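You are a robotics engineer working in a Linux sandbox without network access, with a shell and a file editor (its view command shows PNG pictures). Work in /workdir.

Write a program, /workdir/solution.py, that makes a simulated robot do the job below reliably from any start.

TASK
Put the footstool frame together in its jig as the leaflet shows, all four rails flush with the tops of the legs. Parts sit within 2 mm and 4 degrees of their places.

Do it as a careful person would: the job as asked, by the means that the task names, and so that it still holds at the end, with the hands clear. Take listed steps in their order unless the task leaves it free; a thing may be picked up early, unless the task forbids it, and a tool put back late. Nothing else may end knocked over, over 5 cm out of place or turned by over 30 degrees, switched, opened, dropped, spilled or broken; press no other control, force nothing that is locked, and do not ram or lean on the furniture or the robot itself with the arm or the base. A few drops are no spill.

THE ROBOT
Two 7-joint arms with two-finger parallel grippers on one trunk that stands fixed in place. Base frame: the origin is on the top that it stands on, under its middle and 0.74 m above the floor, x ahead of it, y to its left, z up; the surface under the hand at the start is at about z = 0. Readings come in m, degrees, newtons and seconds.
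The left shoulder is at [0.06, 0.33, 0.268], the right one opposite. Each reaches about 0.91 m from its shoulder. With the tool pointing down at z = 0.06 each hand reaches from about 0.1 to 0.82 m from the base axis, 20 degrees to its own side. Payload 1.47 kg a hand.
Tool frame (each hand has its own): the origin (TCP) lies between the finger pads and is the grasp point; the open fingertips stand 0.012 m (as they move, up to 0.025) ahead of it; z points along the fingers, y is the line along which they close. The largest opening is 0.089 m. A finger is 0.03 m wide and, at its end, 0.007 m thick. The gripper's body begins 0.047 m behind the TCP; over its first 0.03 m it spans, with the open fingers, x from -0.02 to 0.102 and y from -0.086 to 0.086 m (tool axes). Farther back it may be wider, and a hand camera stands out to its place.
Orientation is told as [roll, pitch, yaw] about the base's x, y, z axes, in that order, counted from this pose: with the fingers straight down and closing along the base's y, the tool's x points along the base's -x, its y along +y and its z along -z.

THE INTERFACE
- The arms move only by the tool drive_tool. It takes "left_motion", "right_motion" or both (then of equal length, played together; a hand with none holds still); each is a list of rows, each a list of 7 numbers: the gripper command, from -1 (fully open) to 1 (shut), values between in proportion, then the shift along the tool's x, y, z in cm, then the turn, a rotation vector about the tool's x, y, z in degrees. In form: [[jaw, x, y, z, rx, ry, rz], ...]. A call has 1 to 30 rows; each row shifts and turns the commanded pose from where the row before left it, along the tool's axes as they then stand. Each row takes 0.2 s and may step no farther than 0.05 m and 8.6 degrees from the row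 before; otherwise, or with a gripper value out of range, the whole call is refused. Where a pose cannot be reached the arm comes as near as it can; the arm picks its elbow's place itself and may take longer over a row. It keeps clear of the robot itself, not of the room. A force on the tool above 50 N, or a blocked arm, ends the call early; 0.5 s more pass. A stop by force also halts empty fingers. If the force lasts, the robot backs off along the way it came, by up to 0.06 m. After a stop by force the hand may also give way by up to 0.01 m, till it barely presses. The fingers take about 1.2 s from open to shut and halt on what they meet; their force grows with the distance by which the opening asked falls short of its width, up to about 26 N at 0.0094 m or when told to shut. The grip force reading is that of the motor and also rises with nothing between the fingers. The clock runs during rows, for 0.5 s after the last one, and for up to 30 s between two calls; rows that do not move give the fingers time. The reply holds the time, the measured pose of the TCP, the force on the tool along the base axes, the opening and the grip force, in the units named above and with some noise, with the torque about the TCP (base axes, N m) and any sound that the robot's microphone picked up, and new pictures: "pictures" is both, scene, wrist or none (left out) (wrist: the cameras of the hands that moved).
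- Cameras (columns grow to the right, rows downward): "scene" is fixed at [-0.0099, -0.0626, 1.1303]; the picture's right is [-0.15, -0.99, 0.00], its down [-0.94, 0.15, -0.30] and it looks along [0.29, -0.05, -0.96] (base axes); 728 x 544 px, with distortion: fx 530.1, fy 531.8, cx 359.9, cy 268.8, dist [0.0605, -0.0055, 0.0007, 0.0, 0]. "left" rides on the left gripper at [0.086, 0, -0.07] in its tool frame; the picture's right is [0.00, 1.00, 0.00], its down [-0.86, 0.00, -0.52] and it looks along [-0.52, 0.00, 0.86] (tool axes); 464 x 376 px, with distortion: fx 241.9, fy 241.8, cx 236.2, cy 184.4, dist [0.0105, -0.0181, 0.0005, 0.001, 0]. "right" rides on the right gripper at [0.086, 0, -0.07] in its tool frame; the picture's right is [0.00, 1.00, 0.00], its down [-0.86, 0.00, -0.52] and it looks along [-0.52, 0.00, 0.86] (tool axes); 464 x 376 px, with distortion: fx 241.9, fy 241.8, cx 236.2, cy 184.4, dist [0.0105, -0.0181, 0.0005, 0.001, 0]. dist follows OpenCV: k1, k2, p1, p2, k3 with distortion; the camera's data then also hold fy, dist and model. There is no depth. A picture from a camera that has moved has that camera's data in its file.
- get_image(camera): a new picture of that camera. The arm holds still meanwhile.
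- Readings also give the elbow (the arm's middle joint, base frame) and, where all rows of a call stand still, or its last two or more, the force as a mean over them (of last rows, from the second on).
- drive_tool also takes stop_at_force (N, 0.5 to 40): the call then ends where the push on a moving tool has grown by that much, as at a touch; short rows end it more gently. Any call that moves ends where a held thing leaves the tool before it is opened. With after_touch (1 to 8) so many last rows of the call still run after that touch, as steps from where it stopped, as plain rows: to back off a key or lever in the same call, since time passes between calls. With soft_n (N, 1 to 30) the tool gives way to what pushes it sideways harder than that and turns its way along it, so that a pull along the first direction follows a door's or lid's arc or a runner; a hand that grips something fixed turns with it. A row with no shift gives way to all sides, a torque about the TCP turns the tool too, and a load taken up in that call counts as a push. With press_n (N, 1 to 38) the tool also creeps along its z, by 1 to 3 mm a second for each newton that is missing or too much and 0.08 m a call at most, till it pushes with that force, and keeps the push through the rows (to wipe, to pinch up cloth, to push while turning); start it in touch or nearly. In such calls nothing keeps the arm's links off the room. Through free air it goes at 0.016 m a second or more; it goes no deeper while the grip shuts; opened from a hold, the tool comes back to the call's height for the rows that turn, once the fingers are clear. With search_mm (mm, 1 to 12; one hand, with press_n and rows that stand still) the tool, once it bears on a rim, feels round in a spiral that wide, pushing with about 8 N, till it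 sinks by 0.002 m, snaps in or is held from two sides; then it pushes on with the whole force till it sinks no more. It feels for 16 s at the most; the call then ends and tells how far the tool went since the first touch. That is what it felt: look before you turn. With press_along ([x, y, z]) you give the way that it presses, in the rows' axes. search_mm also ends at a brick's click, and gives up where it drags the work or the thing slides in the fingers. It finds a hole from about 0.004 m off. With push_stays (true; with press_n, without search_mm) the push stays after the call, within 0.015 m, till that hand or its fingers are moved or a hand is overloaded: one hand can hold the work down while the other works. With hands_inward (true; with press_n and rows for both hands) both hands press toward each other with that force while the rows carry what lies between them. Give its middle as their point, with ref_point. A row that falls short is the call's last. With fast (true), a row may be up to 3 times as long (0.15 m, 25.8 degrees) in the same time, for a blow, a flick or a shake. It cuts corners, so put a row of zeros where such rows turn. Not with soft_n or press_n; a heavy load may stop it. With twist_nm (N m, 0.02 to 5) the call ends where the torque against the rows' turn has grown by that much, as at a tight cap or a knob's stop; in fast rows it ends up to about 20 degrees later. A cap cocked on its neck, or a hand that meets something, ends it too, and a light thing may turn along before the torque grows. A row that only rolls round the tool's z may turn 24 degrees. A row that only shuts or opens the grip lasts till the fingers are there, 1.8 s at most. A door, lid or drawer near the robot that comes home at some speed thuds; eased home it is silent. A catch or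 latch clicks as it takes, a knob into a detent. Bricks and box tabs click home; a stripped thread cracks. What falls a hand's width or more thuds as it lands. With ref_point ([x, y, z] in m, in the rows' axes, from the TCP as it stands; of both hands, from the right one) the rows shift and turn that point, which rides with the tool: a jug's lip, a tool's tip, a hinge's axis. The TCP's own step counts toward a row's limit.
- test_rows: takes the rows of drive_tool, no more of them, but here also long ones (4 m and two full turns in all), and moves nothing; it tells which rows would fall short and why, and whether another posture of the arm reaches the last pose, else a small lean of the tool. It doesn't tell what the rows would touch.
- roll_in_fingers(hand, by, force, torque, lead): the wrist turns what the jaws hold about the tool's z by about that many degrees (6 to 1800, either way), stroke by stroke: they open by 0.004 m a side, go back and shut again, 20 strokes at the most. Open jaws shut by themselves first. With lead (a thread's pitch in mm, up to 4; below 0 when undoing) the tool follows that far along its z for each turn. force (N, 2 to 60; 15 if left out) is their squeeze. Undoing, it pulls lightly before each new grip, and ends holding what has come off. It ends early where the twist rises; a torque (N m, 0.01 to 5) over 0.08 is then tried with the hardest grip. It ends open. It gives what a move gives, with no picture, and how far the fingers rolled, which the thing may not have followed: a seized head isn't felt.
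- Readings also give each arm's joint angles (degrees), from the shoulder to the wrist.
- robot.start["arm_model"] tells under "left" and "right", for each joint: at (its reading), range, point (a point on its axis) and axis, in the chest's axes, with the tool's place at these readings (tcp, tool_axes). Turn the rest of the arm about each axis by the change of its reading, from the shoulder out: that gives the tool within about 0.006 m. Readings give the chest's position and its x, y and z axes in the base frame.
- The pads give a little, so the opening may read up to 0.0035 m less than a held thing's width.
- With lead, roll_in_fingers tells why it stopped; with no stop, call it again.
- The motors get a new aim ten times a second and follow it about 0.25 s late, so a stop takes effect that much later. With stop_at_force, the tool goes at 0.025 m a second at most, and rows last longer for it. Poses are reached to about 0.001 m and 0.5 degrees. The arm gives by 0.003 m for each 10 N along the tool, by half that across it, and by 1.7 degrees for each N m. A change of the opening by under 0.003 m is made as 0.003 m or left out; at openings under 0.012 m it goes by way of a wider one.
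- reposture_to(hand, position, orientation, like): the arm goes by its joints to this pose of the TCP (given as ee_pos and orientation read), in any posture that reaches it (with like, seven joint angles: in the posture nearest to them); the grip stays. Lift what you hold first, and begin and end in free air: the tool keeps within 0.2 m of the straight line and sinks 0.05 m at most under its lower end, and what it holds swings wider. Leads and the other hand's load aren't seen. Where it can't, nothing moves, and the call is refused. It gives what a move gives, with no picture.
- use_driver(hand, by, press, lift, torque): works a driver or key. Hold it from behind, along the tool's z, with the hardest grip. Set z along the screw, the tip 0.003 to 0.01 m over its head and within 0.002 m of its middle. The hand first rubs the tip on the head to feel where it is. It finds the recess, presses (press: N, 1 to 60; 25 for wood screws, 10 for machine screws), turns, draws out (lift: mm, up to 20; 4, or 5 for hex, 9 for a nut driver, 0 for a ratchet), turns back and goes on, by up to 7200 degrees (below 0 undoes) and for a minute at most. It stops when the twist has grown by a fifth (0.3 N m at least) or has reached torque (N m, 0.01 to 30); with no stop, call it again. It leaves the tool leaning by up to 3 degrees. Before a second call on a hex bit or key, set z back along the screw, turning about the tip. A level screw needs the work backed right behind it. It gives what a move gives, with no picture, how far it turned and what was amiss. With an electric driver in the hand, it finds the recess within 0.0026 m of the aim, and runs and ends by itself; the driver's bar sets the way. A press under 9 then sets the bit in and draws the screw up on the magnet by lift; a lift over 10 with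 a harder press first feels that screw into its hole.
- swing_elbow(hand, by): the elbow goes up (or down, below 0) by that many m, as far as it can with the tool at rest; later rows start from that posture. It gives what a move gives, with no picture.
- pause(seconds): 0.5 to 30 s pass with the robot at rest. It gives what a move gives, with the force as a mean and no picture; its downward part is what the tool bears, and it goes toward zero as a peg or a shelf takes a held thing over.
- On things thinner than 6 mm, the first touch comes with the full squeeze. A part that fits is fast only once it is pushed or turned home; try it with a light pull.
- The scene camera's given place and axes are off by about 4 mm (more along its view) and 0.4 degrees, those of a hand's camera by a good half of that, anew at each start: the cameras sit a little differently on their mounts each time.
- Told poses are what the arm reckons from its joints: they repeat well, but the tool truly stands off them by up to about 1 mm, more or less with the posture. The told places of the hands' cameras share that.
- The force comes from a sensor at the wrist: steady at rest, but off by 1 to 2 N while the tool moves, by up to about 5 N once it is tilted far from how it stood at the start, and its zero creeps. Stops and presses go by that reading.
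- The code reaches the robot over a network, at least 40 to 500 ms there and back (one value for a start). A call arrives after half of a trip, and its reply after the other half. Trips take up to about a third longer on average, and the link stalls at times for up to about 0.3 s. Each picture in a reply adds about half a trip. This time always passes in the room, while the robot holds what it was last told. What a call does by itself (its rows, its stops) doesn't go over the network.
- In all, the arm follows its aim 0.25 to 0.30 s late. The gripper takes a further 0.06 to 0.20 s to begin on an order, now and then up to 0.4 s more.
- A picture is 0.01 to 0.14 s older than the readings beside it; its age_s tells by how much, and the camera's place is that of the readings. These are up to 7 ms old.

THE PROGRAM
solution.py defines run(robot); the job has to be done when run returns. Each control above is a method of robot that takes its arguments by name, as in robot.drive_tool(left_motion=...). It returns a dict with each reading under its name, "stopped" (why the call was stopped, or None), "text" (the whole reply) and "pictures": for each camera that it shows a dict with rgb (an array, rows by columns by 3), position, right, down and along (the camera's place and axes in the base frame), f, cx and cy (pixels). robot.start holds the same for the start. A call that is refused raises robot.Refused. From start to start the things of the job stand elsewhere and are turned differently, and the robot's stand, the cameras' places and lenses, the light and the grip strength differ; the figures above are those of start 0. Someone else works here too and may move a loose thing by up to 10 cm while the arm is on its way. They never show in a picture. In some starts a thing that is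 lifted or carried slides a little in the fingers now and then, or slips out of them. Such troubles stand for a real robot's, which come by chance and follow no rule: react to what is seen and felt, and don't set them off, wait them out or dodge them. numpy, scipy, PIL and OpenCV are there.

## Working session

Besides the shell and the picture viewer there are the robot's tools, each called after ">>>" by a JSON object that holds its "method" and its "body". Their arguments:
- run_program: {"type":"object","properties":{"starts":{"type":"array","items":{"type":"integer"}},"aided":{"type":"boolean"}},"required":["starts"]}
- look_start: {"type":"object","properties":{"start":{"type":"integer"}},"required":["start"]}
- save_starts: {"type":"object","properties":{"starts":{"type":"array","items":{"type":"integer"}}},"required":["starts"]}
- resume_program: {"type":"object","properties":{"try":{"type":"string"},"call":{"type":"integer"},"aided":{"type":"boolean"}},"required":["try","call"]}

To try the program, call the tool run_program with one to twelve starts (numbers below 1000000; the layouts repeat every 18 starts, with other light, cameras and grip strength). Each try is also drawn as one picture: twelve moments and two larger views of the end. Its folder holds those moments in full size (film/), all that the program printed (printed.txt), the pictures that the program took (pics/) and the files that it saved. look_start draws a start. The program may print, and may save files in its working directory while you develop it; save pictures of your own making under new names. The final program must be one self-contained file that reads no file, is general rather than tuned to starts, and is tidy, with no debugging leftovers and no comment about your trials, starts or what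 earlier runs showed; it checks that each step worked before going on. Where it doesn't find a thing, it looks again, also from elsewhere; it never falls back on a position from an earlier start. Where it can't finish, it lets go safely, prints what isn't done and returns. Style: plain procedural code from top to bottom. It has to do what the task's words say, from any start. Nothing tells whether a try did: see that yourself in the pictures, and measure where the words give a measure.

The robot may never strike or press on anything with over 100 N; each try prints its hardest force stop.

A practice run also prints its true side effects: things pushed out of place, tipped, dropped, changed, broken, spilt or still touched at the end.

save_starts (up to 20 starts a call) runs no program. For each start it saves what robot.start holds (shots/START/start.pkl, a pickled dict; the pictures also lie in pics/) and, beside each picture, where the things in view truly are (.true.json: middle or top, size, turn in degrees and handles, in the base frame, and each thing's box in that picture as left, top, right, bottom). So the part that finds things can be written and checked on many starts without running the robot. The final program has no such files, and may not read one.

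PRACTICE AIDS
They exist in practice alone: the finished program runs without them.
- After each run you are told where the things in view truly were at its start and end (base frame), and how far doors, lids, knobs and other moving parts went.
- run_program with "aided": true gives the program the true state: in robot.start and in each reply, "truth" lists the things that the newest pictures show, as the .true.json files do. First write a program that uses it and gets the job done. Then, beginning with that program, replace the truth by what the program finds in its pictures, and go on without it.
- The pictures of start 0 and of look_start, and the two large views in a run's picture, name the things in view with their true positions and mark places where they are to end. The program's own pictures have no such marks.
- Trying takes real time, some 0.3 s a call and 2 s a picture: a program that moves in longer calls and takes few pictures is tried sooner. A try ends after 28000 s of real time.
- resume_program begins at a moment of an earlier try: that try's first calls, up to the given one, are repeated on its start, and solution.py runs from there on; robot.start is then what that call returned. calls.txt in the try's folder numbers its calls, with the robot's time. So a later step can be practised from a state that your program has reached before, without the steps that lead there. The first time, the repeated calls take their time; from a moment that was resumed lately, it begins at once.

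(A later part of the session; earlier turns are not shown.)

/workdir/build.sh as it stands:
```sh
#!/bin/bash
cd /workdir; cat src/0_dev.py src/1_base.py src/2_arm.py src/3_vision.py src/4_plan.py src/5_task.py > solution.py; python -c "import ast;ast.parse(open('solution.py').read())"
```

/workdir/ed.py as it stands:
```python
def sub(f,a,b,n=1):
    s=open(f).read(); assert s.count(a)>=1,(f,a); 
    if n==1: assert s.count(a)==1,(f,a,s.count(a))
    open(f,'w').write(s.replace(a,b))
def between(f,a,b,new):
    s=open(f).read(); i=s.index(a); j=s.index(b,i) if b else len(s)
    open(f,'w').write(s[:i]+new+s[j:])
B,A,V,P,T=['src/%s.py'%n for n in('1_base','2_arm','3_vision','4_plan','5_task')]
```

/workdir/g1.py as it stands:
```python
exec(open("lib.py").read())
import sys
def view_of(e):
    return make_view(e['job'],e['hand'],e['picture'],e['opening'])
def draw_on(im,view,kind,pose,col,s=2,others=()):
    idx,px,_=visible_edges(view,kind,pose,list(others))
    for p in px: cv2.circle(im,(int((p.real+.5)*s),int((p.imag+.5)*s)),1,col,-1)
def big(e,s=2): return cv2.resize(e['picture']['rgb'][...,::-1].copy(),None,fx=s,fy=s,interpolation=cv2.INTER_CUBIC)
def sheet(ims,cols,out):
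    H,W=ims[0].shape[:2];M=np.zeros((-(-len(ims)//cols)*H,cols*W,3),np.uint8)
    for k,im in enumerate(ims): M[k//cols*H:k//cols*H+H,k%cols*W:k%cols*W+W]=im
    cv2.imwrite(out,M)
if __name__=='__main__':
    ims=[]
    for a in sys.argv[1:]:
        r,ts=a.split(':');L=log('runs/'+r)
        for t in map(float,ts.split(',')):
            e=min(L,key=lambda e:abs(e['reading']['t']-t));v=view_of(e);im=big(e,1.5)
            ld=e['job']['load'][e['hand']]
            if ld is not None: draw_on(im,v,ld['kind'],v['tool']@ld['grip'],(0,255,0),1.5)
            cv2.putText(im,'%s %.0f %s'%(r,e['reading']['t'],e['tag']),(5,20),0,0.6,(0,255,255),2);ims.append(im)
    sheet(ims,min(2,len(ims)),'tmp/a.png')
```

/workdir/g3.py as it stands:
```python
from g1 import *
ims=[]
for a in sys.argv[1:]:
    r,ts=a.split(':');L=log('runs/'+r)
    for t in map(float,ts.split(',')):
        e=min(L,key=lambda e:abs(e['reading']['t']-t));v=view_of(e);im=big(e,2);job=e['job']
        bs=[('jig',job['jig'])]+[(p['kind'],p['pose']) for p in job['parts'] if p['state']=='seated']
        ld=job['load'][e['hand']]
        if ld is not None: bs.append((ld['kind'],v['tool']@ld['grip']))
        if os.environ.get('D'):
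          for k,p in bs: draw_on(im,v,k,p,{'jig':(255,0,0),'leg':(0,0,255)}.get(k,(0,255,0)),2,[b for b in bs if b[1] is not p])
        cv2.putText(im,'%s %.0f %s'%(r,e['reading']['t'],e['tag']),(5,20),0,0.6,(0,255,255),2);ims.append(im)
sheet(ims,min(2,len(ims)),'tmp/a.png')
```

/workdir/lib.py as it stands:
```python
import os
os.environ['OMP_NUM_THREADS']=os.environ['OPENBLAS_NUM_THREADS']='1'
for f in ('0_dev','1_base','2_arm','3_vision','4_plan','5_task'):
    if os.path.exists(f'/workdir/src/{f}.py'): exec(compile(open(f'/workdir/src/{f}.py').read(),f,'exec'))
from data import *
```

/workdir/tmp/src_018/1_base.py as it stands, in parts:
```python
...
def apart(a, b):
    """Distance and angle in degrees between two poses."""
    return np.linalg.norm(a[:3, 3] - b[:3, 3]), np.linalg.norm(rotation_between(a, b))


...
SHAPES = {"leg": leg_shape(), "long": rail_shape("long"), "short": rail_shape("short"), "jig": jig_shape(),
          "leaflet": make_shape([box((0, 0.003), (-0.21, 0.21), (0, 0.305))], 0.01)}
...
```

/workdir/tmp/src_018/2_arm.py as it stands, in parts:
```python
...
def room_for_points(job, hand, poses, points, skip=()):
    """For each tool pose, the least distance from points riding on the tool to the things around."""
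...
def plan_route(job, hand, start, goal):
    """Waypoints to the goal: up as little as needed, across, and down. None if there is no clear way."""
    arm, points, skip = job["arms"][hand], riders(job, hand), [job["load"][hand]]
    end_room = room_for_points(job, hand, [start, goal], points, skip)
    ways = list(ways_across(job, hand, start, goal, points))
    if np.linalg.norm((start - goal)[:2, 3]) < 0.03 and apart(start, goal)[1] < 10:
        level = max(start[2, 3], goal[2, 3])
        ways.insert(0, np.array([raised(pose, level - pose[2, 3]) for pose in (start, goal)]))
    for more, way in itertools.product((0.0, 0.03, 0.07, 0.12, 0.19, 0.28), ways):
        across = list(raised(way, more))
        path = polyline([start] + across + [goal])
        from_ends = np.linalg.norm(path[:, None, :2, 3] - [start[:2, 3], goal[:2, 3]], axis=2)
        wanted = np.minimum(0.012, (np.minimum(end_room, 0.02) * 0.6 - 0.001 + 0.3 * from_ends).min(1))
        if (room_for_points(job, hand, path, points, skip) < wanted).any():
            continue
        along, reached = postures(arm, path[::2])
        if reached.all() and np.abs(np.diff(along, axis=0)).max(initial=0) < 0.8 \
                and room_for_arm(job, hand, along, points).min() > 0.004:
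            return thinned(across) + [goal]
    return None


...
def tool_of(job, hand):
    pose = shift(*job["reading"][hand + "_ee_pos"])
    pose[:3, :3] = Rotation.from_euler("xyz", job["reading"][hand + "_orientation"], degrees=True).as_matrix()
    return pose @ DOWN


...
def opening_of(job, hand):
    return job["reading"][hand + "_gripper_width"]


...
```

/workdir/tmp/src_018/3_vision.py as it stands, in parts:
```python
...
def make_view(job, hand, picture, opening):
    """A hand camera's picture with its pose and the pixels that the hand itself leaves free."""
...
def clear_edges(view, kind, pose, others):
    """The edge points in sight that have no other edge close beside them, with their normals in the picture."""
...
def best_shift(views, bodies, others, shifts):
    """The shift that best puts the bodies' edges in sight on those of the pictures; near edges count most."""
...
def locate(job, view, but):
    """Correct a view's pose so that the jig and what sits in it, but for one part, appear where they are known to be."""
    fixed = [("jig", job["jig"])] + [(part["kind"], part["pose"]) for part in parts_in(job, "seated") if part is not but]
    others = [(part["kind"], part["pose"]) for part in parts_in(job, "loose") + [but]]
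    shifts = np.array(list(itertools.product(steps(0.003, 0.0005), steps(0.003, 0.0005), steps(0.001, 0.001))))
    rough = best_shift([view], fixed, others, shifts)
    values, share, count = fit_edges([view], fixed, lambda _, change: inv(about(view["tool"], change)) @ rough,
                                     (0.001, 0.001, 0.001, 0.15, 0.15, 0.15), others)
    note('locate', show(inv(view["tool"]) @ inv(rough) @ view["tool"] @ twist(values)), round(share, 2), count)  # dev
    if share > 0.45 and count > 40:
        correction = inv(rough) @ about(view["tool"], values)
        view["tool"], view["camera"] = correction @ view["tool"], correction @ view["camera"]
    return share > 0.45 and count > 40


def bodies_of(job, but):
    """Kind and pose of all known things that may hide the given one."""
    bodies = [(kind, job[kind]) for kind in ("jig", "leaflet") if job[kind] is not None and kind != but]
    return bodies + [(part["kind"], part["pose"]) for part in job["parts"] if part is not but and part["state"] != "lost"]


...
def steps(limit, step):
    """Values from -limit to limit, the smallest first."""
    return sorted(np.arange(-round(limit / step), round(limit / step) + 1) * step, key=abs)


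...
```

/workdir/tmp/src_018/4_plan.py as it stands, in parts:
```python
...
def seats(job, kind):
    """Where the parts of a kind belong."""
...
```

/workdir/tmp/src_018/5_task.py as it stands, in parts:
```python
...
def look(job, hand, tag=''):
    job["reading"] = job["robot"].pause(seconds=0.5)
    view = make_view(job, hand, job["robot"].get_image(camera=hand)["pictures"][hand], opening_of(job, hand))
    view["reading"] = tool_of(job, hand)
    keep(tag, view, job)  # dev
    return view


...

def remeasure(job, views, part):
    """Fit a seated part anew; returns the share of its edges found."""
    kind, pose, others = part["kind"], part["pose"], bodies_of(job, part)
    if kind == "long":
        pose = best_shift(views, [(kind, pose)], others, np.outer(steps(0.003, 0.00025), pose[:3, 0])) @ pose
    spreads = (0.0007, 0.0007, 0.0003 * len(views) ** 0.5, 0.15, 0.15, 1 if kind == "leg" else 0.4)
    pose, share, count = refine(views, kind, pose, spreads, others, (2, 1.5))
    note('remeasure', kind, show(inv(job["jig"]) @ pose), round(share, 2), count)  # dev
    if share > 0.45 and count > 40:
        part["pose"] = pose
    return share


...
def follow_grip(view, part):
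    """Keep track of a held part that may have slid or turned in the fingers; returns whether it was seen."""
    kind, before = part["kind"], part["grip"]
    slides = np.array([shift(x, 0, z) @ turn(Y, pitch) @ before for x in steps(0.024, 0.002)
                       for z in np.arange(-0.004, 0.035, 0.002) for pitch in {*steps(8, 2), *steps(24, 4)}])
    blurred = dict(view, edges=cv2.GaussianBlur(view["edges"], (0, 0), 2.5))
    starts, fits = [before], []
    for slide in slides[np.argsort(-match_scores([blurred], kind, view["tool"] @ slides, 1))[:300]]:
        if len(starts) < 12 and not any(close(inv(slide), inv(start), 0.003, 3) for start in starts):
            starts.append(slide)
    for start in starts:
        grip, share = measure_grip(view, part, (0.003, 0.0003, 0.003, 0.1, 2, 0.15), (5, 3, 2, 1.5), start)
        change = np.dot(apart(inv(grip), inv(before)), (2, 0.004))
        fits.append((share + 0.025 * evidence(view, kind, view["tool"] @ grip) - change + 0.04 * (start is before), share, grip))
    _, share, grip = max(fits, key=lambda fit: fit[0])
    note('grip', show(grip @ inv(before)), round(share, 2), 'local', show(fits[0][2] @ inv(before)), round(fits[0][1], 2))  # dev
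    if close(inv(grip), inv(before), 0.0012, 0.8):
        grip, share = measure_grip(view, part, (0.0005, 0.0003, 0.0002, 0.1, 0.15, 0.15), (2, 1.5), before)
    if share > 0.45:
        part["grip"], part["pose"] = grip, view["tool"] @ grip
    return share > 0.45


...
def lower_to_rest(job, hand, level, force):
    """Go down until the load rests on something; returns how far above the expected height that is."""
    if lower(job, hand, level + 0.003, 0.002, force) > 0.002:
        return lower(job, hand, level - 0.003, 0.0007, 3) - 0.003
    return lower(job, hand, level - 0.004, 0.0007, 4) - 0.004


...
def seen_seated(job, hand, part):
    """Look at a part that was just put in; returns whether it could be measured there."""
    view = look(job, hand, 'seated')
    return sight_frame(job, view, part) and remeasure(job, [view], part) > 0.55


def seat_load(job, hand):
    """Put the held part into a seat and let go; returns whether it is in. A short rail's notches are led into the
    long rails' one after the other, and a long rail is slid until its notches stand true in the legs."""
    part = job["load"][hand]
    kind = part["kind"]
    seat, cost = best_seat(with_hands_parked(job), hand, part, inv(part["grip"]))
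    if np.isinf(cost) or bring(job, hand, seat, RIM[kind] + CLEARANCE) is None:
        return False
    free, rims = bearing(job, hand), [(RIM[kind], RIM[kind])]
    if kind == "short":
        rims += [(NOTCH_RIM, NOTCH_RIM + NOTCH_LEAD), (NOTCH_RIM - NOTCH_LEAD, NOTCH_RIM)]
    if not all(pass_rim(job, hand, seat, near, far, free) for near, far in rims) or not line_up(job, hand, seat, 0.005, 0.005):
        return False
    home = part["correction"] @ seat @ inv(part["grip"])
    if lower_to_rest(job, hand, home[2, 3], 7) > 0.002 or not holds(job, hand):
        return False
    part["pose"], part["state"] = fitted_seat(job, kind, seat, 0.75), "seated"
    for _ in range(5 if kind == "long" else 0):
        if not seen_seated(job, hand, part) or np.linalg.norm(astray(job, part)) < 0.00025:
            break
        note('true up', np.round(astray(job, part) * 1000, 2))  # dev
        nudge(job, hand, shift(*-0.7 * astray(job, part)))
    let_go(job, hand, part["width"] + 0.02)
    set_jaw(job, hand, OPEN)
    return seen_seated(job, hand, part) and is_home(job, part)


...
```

View /workdir/tmp/a.png

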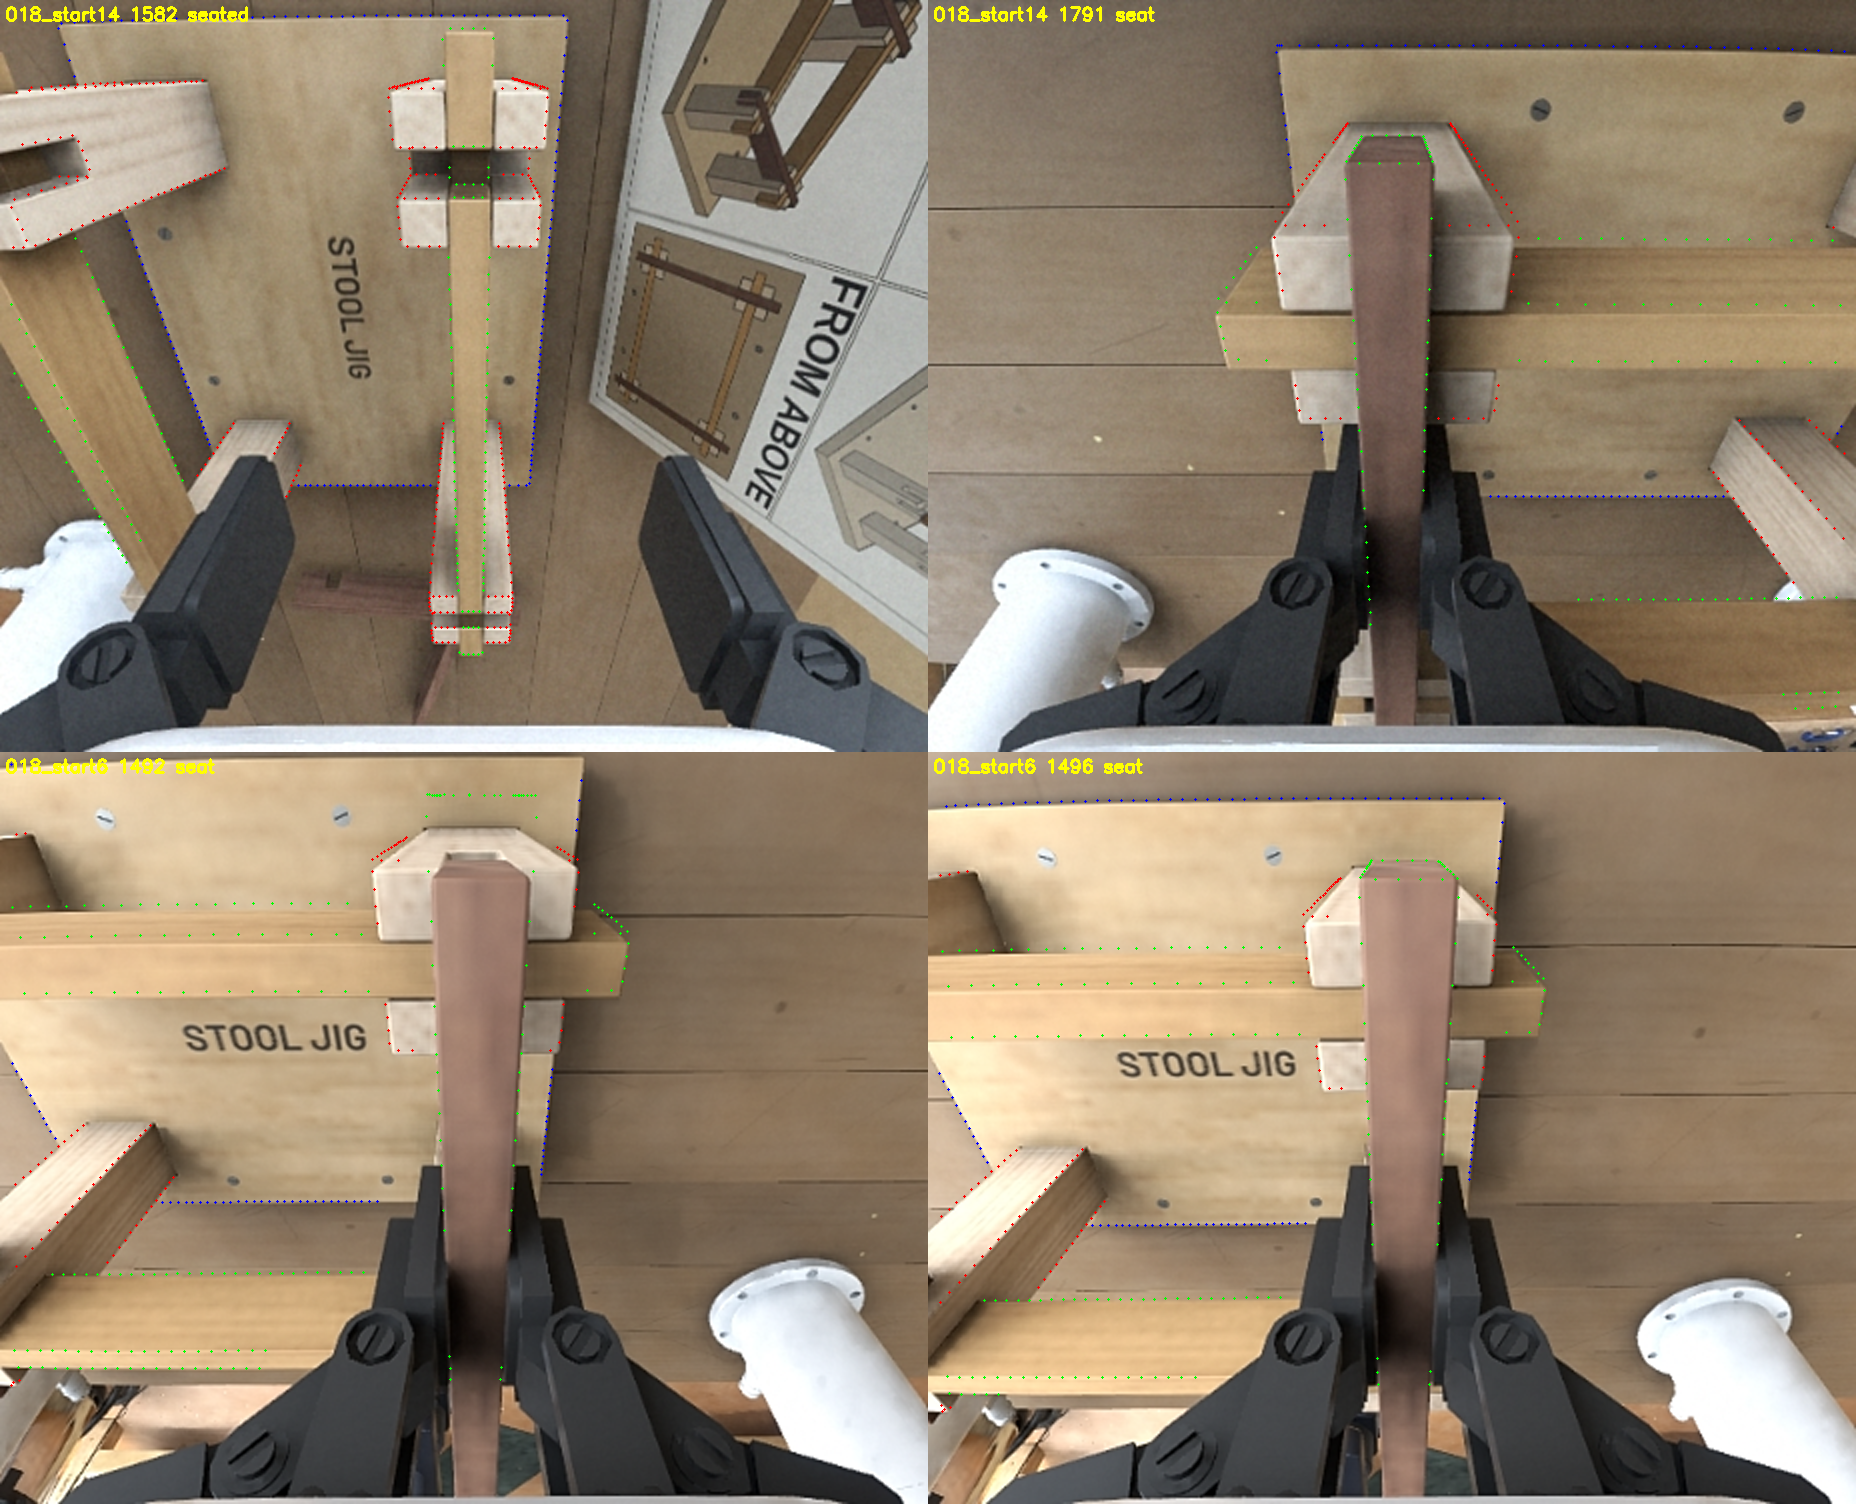

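```bash
cd /workdir && cat g5.py; cat > g8.py <<'E'
from g1 import *
L=log('runs/018_start14')
for e in L:
    t=e['reading']['t']
    if t<1180 or t>1900: continue
    job=e['job'];v=view_of(e)
    seat=seats(job,'long')[1]
    part=[p for p in job['parts'] if p['kind']=='long' and p['state']=='seated' and apart(p['pose'],seat)[0]<0.02]
    if not part: continue
    part=part[0]
    others=bodies_of(job,part)
    idx=clear_edges(v,'long',seat,others)[0]
    n=int((np.abs(SHAPES['long']['tangents'][idx,0])<0.5).sum())
    if n<6: continue
    b=best_shift([v],[('long',seat)],others,np.outer(steps(0.024,0.0005),seat[:3,0]))
    print(round(t),e['tag'],e['hand'],n,b[:3,3]*1000)
E
python g8.py
```

```text
exec(open("g1.py").read().split("if __name__")[0])
import time
def note(*a): pass
def edge_support(view, kind, poses, index):
    shape = SHAPES[kind]
    edges = shape["edge"][index]
    seen = agreement(view, moved(poses, shape["points"][index]), shape["tangents"][index] @ np.swapaxes(poses[..., :3, :3], -1, -2))
    return seen, np.bincount(edges)[edges] ** -0.6

def evidence(view, kind, pose):
    index = visible_edges(view, kind, pose, ())[0]
    if len(index) == 0:
        return 0.0
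    seen, weights = edge_support(view, kind, pose[None], index)
    return (seen[0] - 0.2) @ weights

def follow2(view, part, verbose=False):
    kind, spreads = part["kind"], (0.003, 0.0003, 0.003, 0.1, 2, 0.15)
    slides = np.array([shift(x, 0, z) @ turn(Y, pitch) @ part["grip"] for x in steps(0.024, 0.002)
                       for z in np.arange(-0.004, 0.031, 0.002) for pitch in [*steps(10, 2), *range(-60, -10, 4), *range(12, 61, 4)]])
    soft = dict(view, edges=cv2.GaussianBlur(view["edges"], (0, 0), 2.5))
    scores = match_scores([soft], kind, view["tool"] @ slides, 1)
    starts = [part["grip"]]
    for k in np.argsort(-scores)[:300]:
        if len(starts) < 12 and not any(close(inv(slides[k]), inv(start), 0.003, 3) for start in starts):
            starts.append(slides[k])
    fits = [measure_grip(view, part, spreads, (5, 3, 2, 1.5), start) for start in starts]
    ev = [evidence(view, kind, view["tool"] @ grip) for grip, _ in fits]
    if verbose:
        for (g,s),e_ in zip(fits,ev): print('      ',show(g@inv(part['grip'])),round(s,2),round(e_,1))
    return fits, ev
if __name__=='__main__':
  for r in sys.argv[1:]:
    print(r);last=None
    for e in log('runs/'+r):
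        job=e['job'];ld=job['load'][e['hand']]
        first=last=='gripped';last=e['tag']
        if e['tag'] not in('seat','spot','offer','empty') or not first or ld is None: continue
        v=view_of(e);t=time.time()
        fits,ev=follow2(v,ld);t=time.time()-t
        k=int(np.argmax(ev));far=[j for j in range(len(fits)) if not close(inv(fits[j][0]),inv(fits[k][0]),0.002,2)]
        j=max(far,key=lambda j:ev[j])
        f=lambda k:'%s %.2f %.1f'%(show(fits[k][0]@inv(ld['grip'])),fits[k][1],ev[k])
        print('%4.0f %5s'%(e['reading']['t'],ld['kind']),'%.1f'%ev[0],k,f(k),' // ',f(j),'%.1fs'%t,flush=True)
1180 seated left 12 [-0.   0.5 -0. ]
1191 seated left 28 [-0.   0.5 -0. ]
1205 tour left 6 [ 0.    -1.     0.001]
1212 tour left 11 [ 0.  -0.5  0. ]
1219 tour left 23 [-0.   0.5 -0. ]
1227 tour left 23 [-0.  0. -0.]
1256 tour right 27 [-0.  0. -0.]
1263 tour right 37 [ 0.  -0.5  0. ]
1269 tour right 30 [ 0.  -0.5  0. ]
1276 tour right 33 [-0.  0. -0.]
1289 tour right 11 [-0.   0.5 -0. ]
1349 tour left 6 [-0.  0. -0.]
1356 tour left 12 [-0.  0. -0.]
1360 tour left 23 [-0.   0.5 -0. ]
1367 tour left 23 [-0.  0. -0.]
1397 tour right 27 [-0.  0. -0.]
1404 tour right 37 [ 0.    -1.     0.001]
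1410 tour right 31 [-0.  0. -0.]
1417 tour right 33 [-0.   0.5 -0. ]
1429 tour right 11 [-0.   0.5 -0. ]
1484 brought left 8 [-0.     1.    -0.001]
1621 brought right 6 [ 0.    -1.5    0.001]
1853 tour left 6 [-0.     1.5   -0.001]
1859 tour left 14 [-0.002 14.5   -0.01 ]
1866 tour left 23 [-0.002 15.    -0.01 ]
1873 tour left 22 [-0.002 15.    -0.01 ]
```

```bash
cd /workdir && D=1 python g3.py 018_start14:1624,1655,1803,1813 && python - <<'E'
import cv2
im=cv2.imread('tmp/a.png');cv2.imwrite('tmp/a.png',cv2.resize(im,None,fx=0.8,fy=0.8,interpolation=cv2.INTER_AREA))
E
awk '$2>=1788 && $2<=1856' runs/018_start14/calls.txt | tr '\n' ';'; awk -F'[][|]' '$2>=1789 && $2<=1855' runs/018_start14/printed.txt | cut -c1-160
```

```text
1002 1789.2 s drive_tool;1003 1790.7 s pause;1004 1791.1 s get_image;1005 1794.9 s drive_tool;1006 1796.9 s drive_tool;1007 1798.7 s drive_tool;1008 1801.2 s drive_tool;1009 1802.7 s pause;1010 1803.2 s get_image;1011 1805.8 s test_rows;1012 1810.4 s drive_tool;1013 1811.8 s swing_elbow;1014 1813.2 s pause;1015 1813.7 s get_image;1016 1816.4 s drive_tool;1017 1818.8 s drive_tool;1018 1821.9 s drive_tool;1019 1823.5 s drive_tool;1020 1825.1 s drive_tool;1021 1826.5 s drive_tool;1022 1828.3 s drive_tool;1023 1829.7 s pause;1024 1830.2 s get_image;1025 1830.8 s test_rows;1026 1836.0 s drive_tool;1027 1838.0 s swing_elbow;1028 1842.9 s reposture_to;1029 1844.7 s drive_tool;1030 1845.2 s test_rows;1031 1846.7 s drive_tool;1032 1848.1 s pause;1033 1848.5 s get_image;1034 1849.2 s test_rows;1035 1851.4 s drive_tool;1036 1852.8 s pause;1037 1853.2 s get_image;1038 1853.9 s test_rows;[1789|2457] lower 5.2 -> 0.3 [ 0.3 -1.1  0.7] [0.02, -0.02, 0.06]
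[1789|2457] TAP short 0.011999999999999999 14 0.3 [ 1.6  -0.04]
[1791|2463] grip (0.1 0.0 -0.3 | 0.00 -0.45 0.01) 0.91 local (0.1 0.0 -0.3 | 0.00 -0.45 0.01) 0.91
[1791|2463] line up (-0.2 0.8 13.3 | 0.18 2.40 0.23) target (-0.1 105.2 144.0 | 0.04 0.01 -0.28)
[1795|2469] not arrived right [0.0043 0.4934] stopped in row 7 (right hand): the force on the tool changed by as much as was asked; the commanded pose now lies 
[1795|2469]    there (-0.3 0.6 4.4 | 0.18 0.40 0.23)
[1797|2473] not arrived right [0.0047 0.2028] stopped in row 4 (right hand): the force on the tool changed by as much as was asked; the commanded pose now lies 
[1797|2473] lower 6.2 -> 4.7 [-0.1 -0.2 -0.6] [-0.04, -0.12, 0.02]
[1799|2476] not arrived right [0.0117 0.3868] stopped in row 4 (right hand): the force on the tool changed by as much as was asked; the commanded pose now lies 
[1799|2476] lower 10.7 -> 11.7 [-0.4 -0.2  0.3] [-0.01, 0.0, 0.02]
[1799|2476] FAILED
[1803|2486] grip (1.6 0.0 -2.2 | 0.00 -3.63 0.03) 0.93 local (1.1 0.0 -1.3 | -0.00 -2.77 0.04) 0.81
[1812|2499] elbow [-89.  -36.7 150.9 100.2  18.1  46.7  54.7] [-96.8 -34.5 160.2 100.5  10.3  45.6  59.7] [0.0006 0.1855]
[1813|2503] grip (0.2 0.2 2.3 | -0.00 -1.36 0.07) 0.88 local (0.1 -0.0 -1.6 | -0.00 -0.43 0.03) 0.78
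[1819|2509] lower 12.1 -> 0.0 [-0.5  0.  -0.8] [0.02, -0.1, 0.01]
[1822|2512] lower 7.0 -> 1.5 [ 0.  -0.3  1.8] [0.03, 0.22, 0.05]
[1830|2520] recheck short (0.2 0.7 -0.0 | -0.00 -0.01 -0.03) 0.94 98
[1838|2528] elbow [-112.9   68.5  147.2  112.2  -38.5  125.4   59. ] [-166.1   43.3  156.4  116.8  -16.5  103.2   22.5] [0.0019 0.186 ]
[1838|2528] reposture right [-166.1   43.3  156.4  116.8  -16.5  103.2   22.5]
```

View /workdir/tmp/a.png

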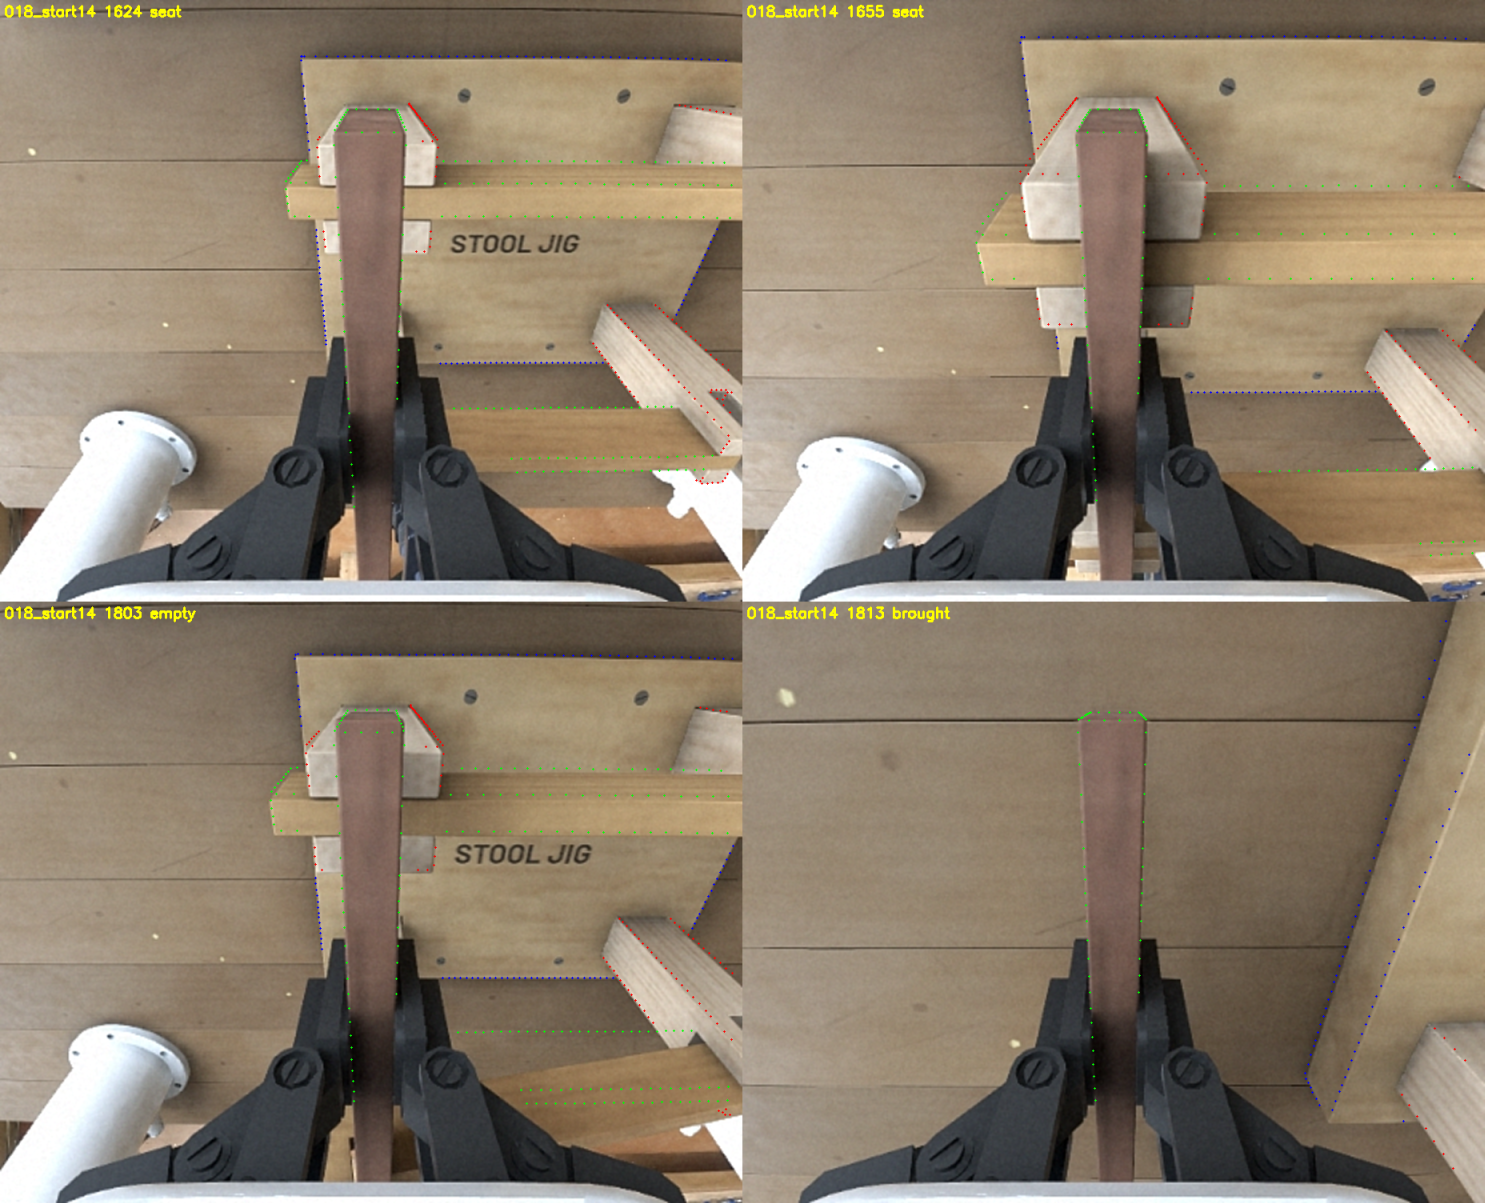

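```bash
cd /workdir && python - <<'E'
import json,glob
f=glob.glob('shots/17/pics/*.true.json')
for g in f[:3]:
    d=json.load(open(g))
    print(g,{k:v for k,v in d.items() if k!='things'})
    for t in d['things']:
        if 'short' in t['name']: print(t)
E
ls runs | tr '\n' ' '; grep -l truth *.py
```

```text
shots/17/pics/000_scene.true.json {'time_s': 0.0}
{'name': 'short walnut rail', 'centre': [0.16, -0.425, 0.006], 'size': [0.214, 0.012, 0.036], 'yaw': -5.0, 'tilt': 90, 'foot_top_z': [0.0, 0.012], 'box': [556, 170, 607, 241]}
{'name': 'short walnut rail', 'centre': [0.425, -0.442, 0.018], 'size': [0.214, 0.012, 0.036], 'yaw': 51.0, 'tilt': 0, 'foot_top_z': [0.0, 0.036], 'box': [464, 90, 581, 121]}
shots/17/pics/000_right.true.json {'time_s': 0.0}
{'name': 'short walnut rail', 'centre': [0.16, -0.425, 0.006], 'size': [0.214, 0.012, 0.036], 'yaw': -5.0, 'tilt': 90, 'foot_top_z': [0.0, 0.012]}
{'name': 'short walnut rail', 'centre': [0.425, -0.442, 0.018], 'size': [0.214, 0.012, 0.036], 'yaw': 51.0, 'tilt': 0, 'foot_top_z': [0.0, 0.036], 'box': [-8, 110, 91, 181]}
shots/17/pics/000_left.true.json {'time_s': 0.0}
{'name': 'short walnut rail', 'centre': [0.16, -0.425, 0.006], 'size': [0.214, 0.012, 0.036], 'yaw': -5.0, 'tilt': 90, 'foot_top_z': [0.0, 0.012]}
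{'name': 'short walnut rail', 'centre': [0.425, -0.442, 0.018], 'size': [0.214, 0.012, 0.036], 'yaw': 51.0, 'tilt': 0, 'foot_top_z': [0.0, 0.036]}
002_start0 004_start0 005_start0 006_start1 007_start108 007_start110 007_start111 007_start112 007_start113 007_start114 007_start115 007_start116 007_start117 008_start118 008_start119 008_start120 008_start121 008_start122 008_start123 008_start124 008_start125 009_start9 010_start9 011_start0 011_start9 012_start0 012_start1 012_start2 012_start9 013_start0 014_start0 014_start1 014_start17 014_start2 014_start3 014_start5 015_start0 016_start0 017_start0 018_start1 018_start10 018_start11 018_start12 018_start13 018_start14 018_start17 018_start4 018_start5 018_start6 018_start7 018_start8 data.py
kin.py
scenes.py
v1.py
v2.py
v3.py
v4.py
v5.py
```

```bash
cd /workdir && cat > src/0_dev.py <<'E'
import time as _time, pickle as _pickle
_T0=_time.time(); _LOG=[]; _JOB={}; _NOTES=[]
def note(*a):
    t=_JOB['job']['reading']['t'] if 'job' in _JOB else 0
    _NOTES.append(' '.join(['[%.0f]'%t,*map(str,a)]))
    if 'job' not in _JOB: print(*a)
def show(p):
    import numpy as np
    from scipy.spatial.transform import Rotation
    return '(%.1f %.1f %.1f | %.2f %.2f %.2f)'%(*(p[:3,3]*1000),*Rotation.from_matrix(p[:3,:3]).as_euler('xyz',degrees=True))
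def keep(tag,view,job,reply):
    import copy
    _LOG.append({'tag':tag,'hand':view['hand'],'picture':view['lens'],'reading':job['reading'],'opening':job['reading'][view['hand']+'_gripper_width'],
      'truth':reply.get('truth'),'job':copy.deepcopy({k:v for k,v in job.items() if k not in('robot','reading')})})
def dump():
    _pickle.dump(_LOG,open('log.pkl','wb'));open('notes.txt','w').write('\n'.join(_NOTES)+'\n')
    print({k:sum(k in n for n in _NOTES) for k in ('MOVE','FAILED','DROPPED','TAP','CAP')},round(_time.time()-_T0))
_CAP=2700
E
python - <<'E'
from ed import *
sub(T,'''    view = make_view(job, hand, job["robot"].get_image(camera=hand)["pictures"][hand], opening_of(job, hand))
    view["reading"] = tool_of(job, hand)
    keep(tag, view, job)  # dev
''','''    reply = job["robot"].get_image(camera=hand)
    view = make_view(job, hand, reply["pictures"][hand], opening_of(job, hand))
    view["reading"] = tool_of(job, hand)
    keep(tag, view, job, reply)  # dev
''')
sub(T,'''def remeasure(job, views, part):
    """Fit a seated part anew; returns the share of its edges found."""''','''def remeasure(job, views, part, fewest=40):
    """Fit a seated part anew, given enough edge points in sight; returns the share of them found."""''')
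sub(T,'''    if share > 0.45 and count > 40:
        part["pose"] = pose
    return share
''','''    if share > 0.45 and count > fewest:
        part["pose"] = pose
    return share * (count > fewest)
''')
sub(T,'remeasure(job, [view], part) > 0.55','remeasure(job, [view], part, 15) > 0.55')
sub(T,'''if lower_to_rest(job, hand, home[2, 3], 7) > 0.002 or''','''if lower_to_rest(job, hand, home[2, 3], 7) > 0.006 or''')
sub(T,'np.arange(-0.004, 0.035, 0.002)','np.arange(-0.004, 0.046 if kind == "leg" else 0.03, 0.002)')
sub(A,'''    end_room = room_for_points(job, hand, [start, goal], points, skip)
''','''    end_room = room_for_points(job, hand, [start, goal], points, skip)
    end_room = np.minimum(np.minimum(end_room, 0.02) * 0.6, [end_room[0], np.inf]) - 0.001
''')
sub(A,'(np.minimum(end_room, 0.02) * 0.6 - 0.001 + 0.3 * from_ends)','(end_room + 0.3 * from_ends)')
E
./build.sh; cat lib.py | head -20
```

```text
import os
os.environ['OMP_NUM_THREADS']=os.environ['OPENBLAS_NUM_THREADS']='1'
for f in ('0_dev','1_base','2_arm','3_vision','4_plan','5_task'):
    if os.path.exists(f'/workdir/src/{f}.py'): exec(compile(open(f'/workdir/src/{f}.py').read(),f,'exec'))
from data import *
```

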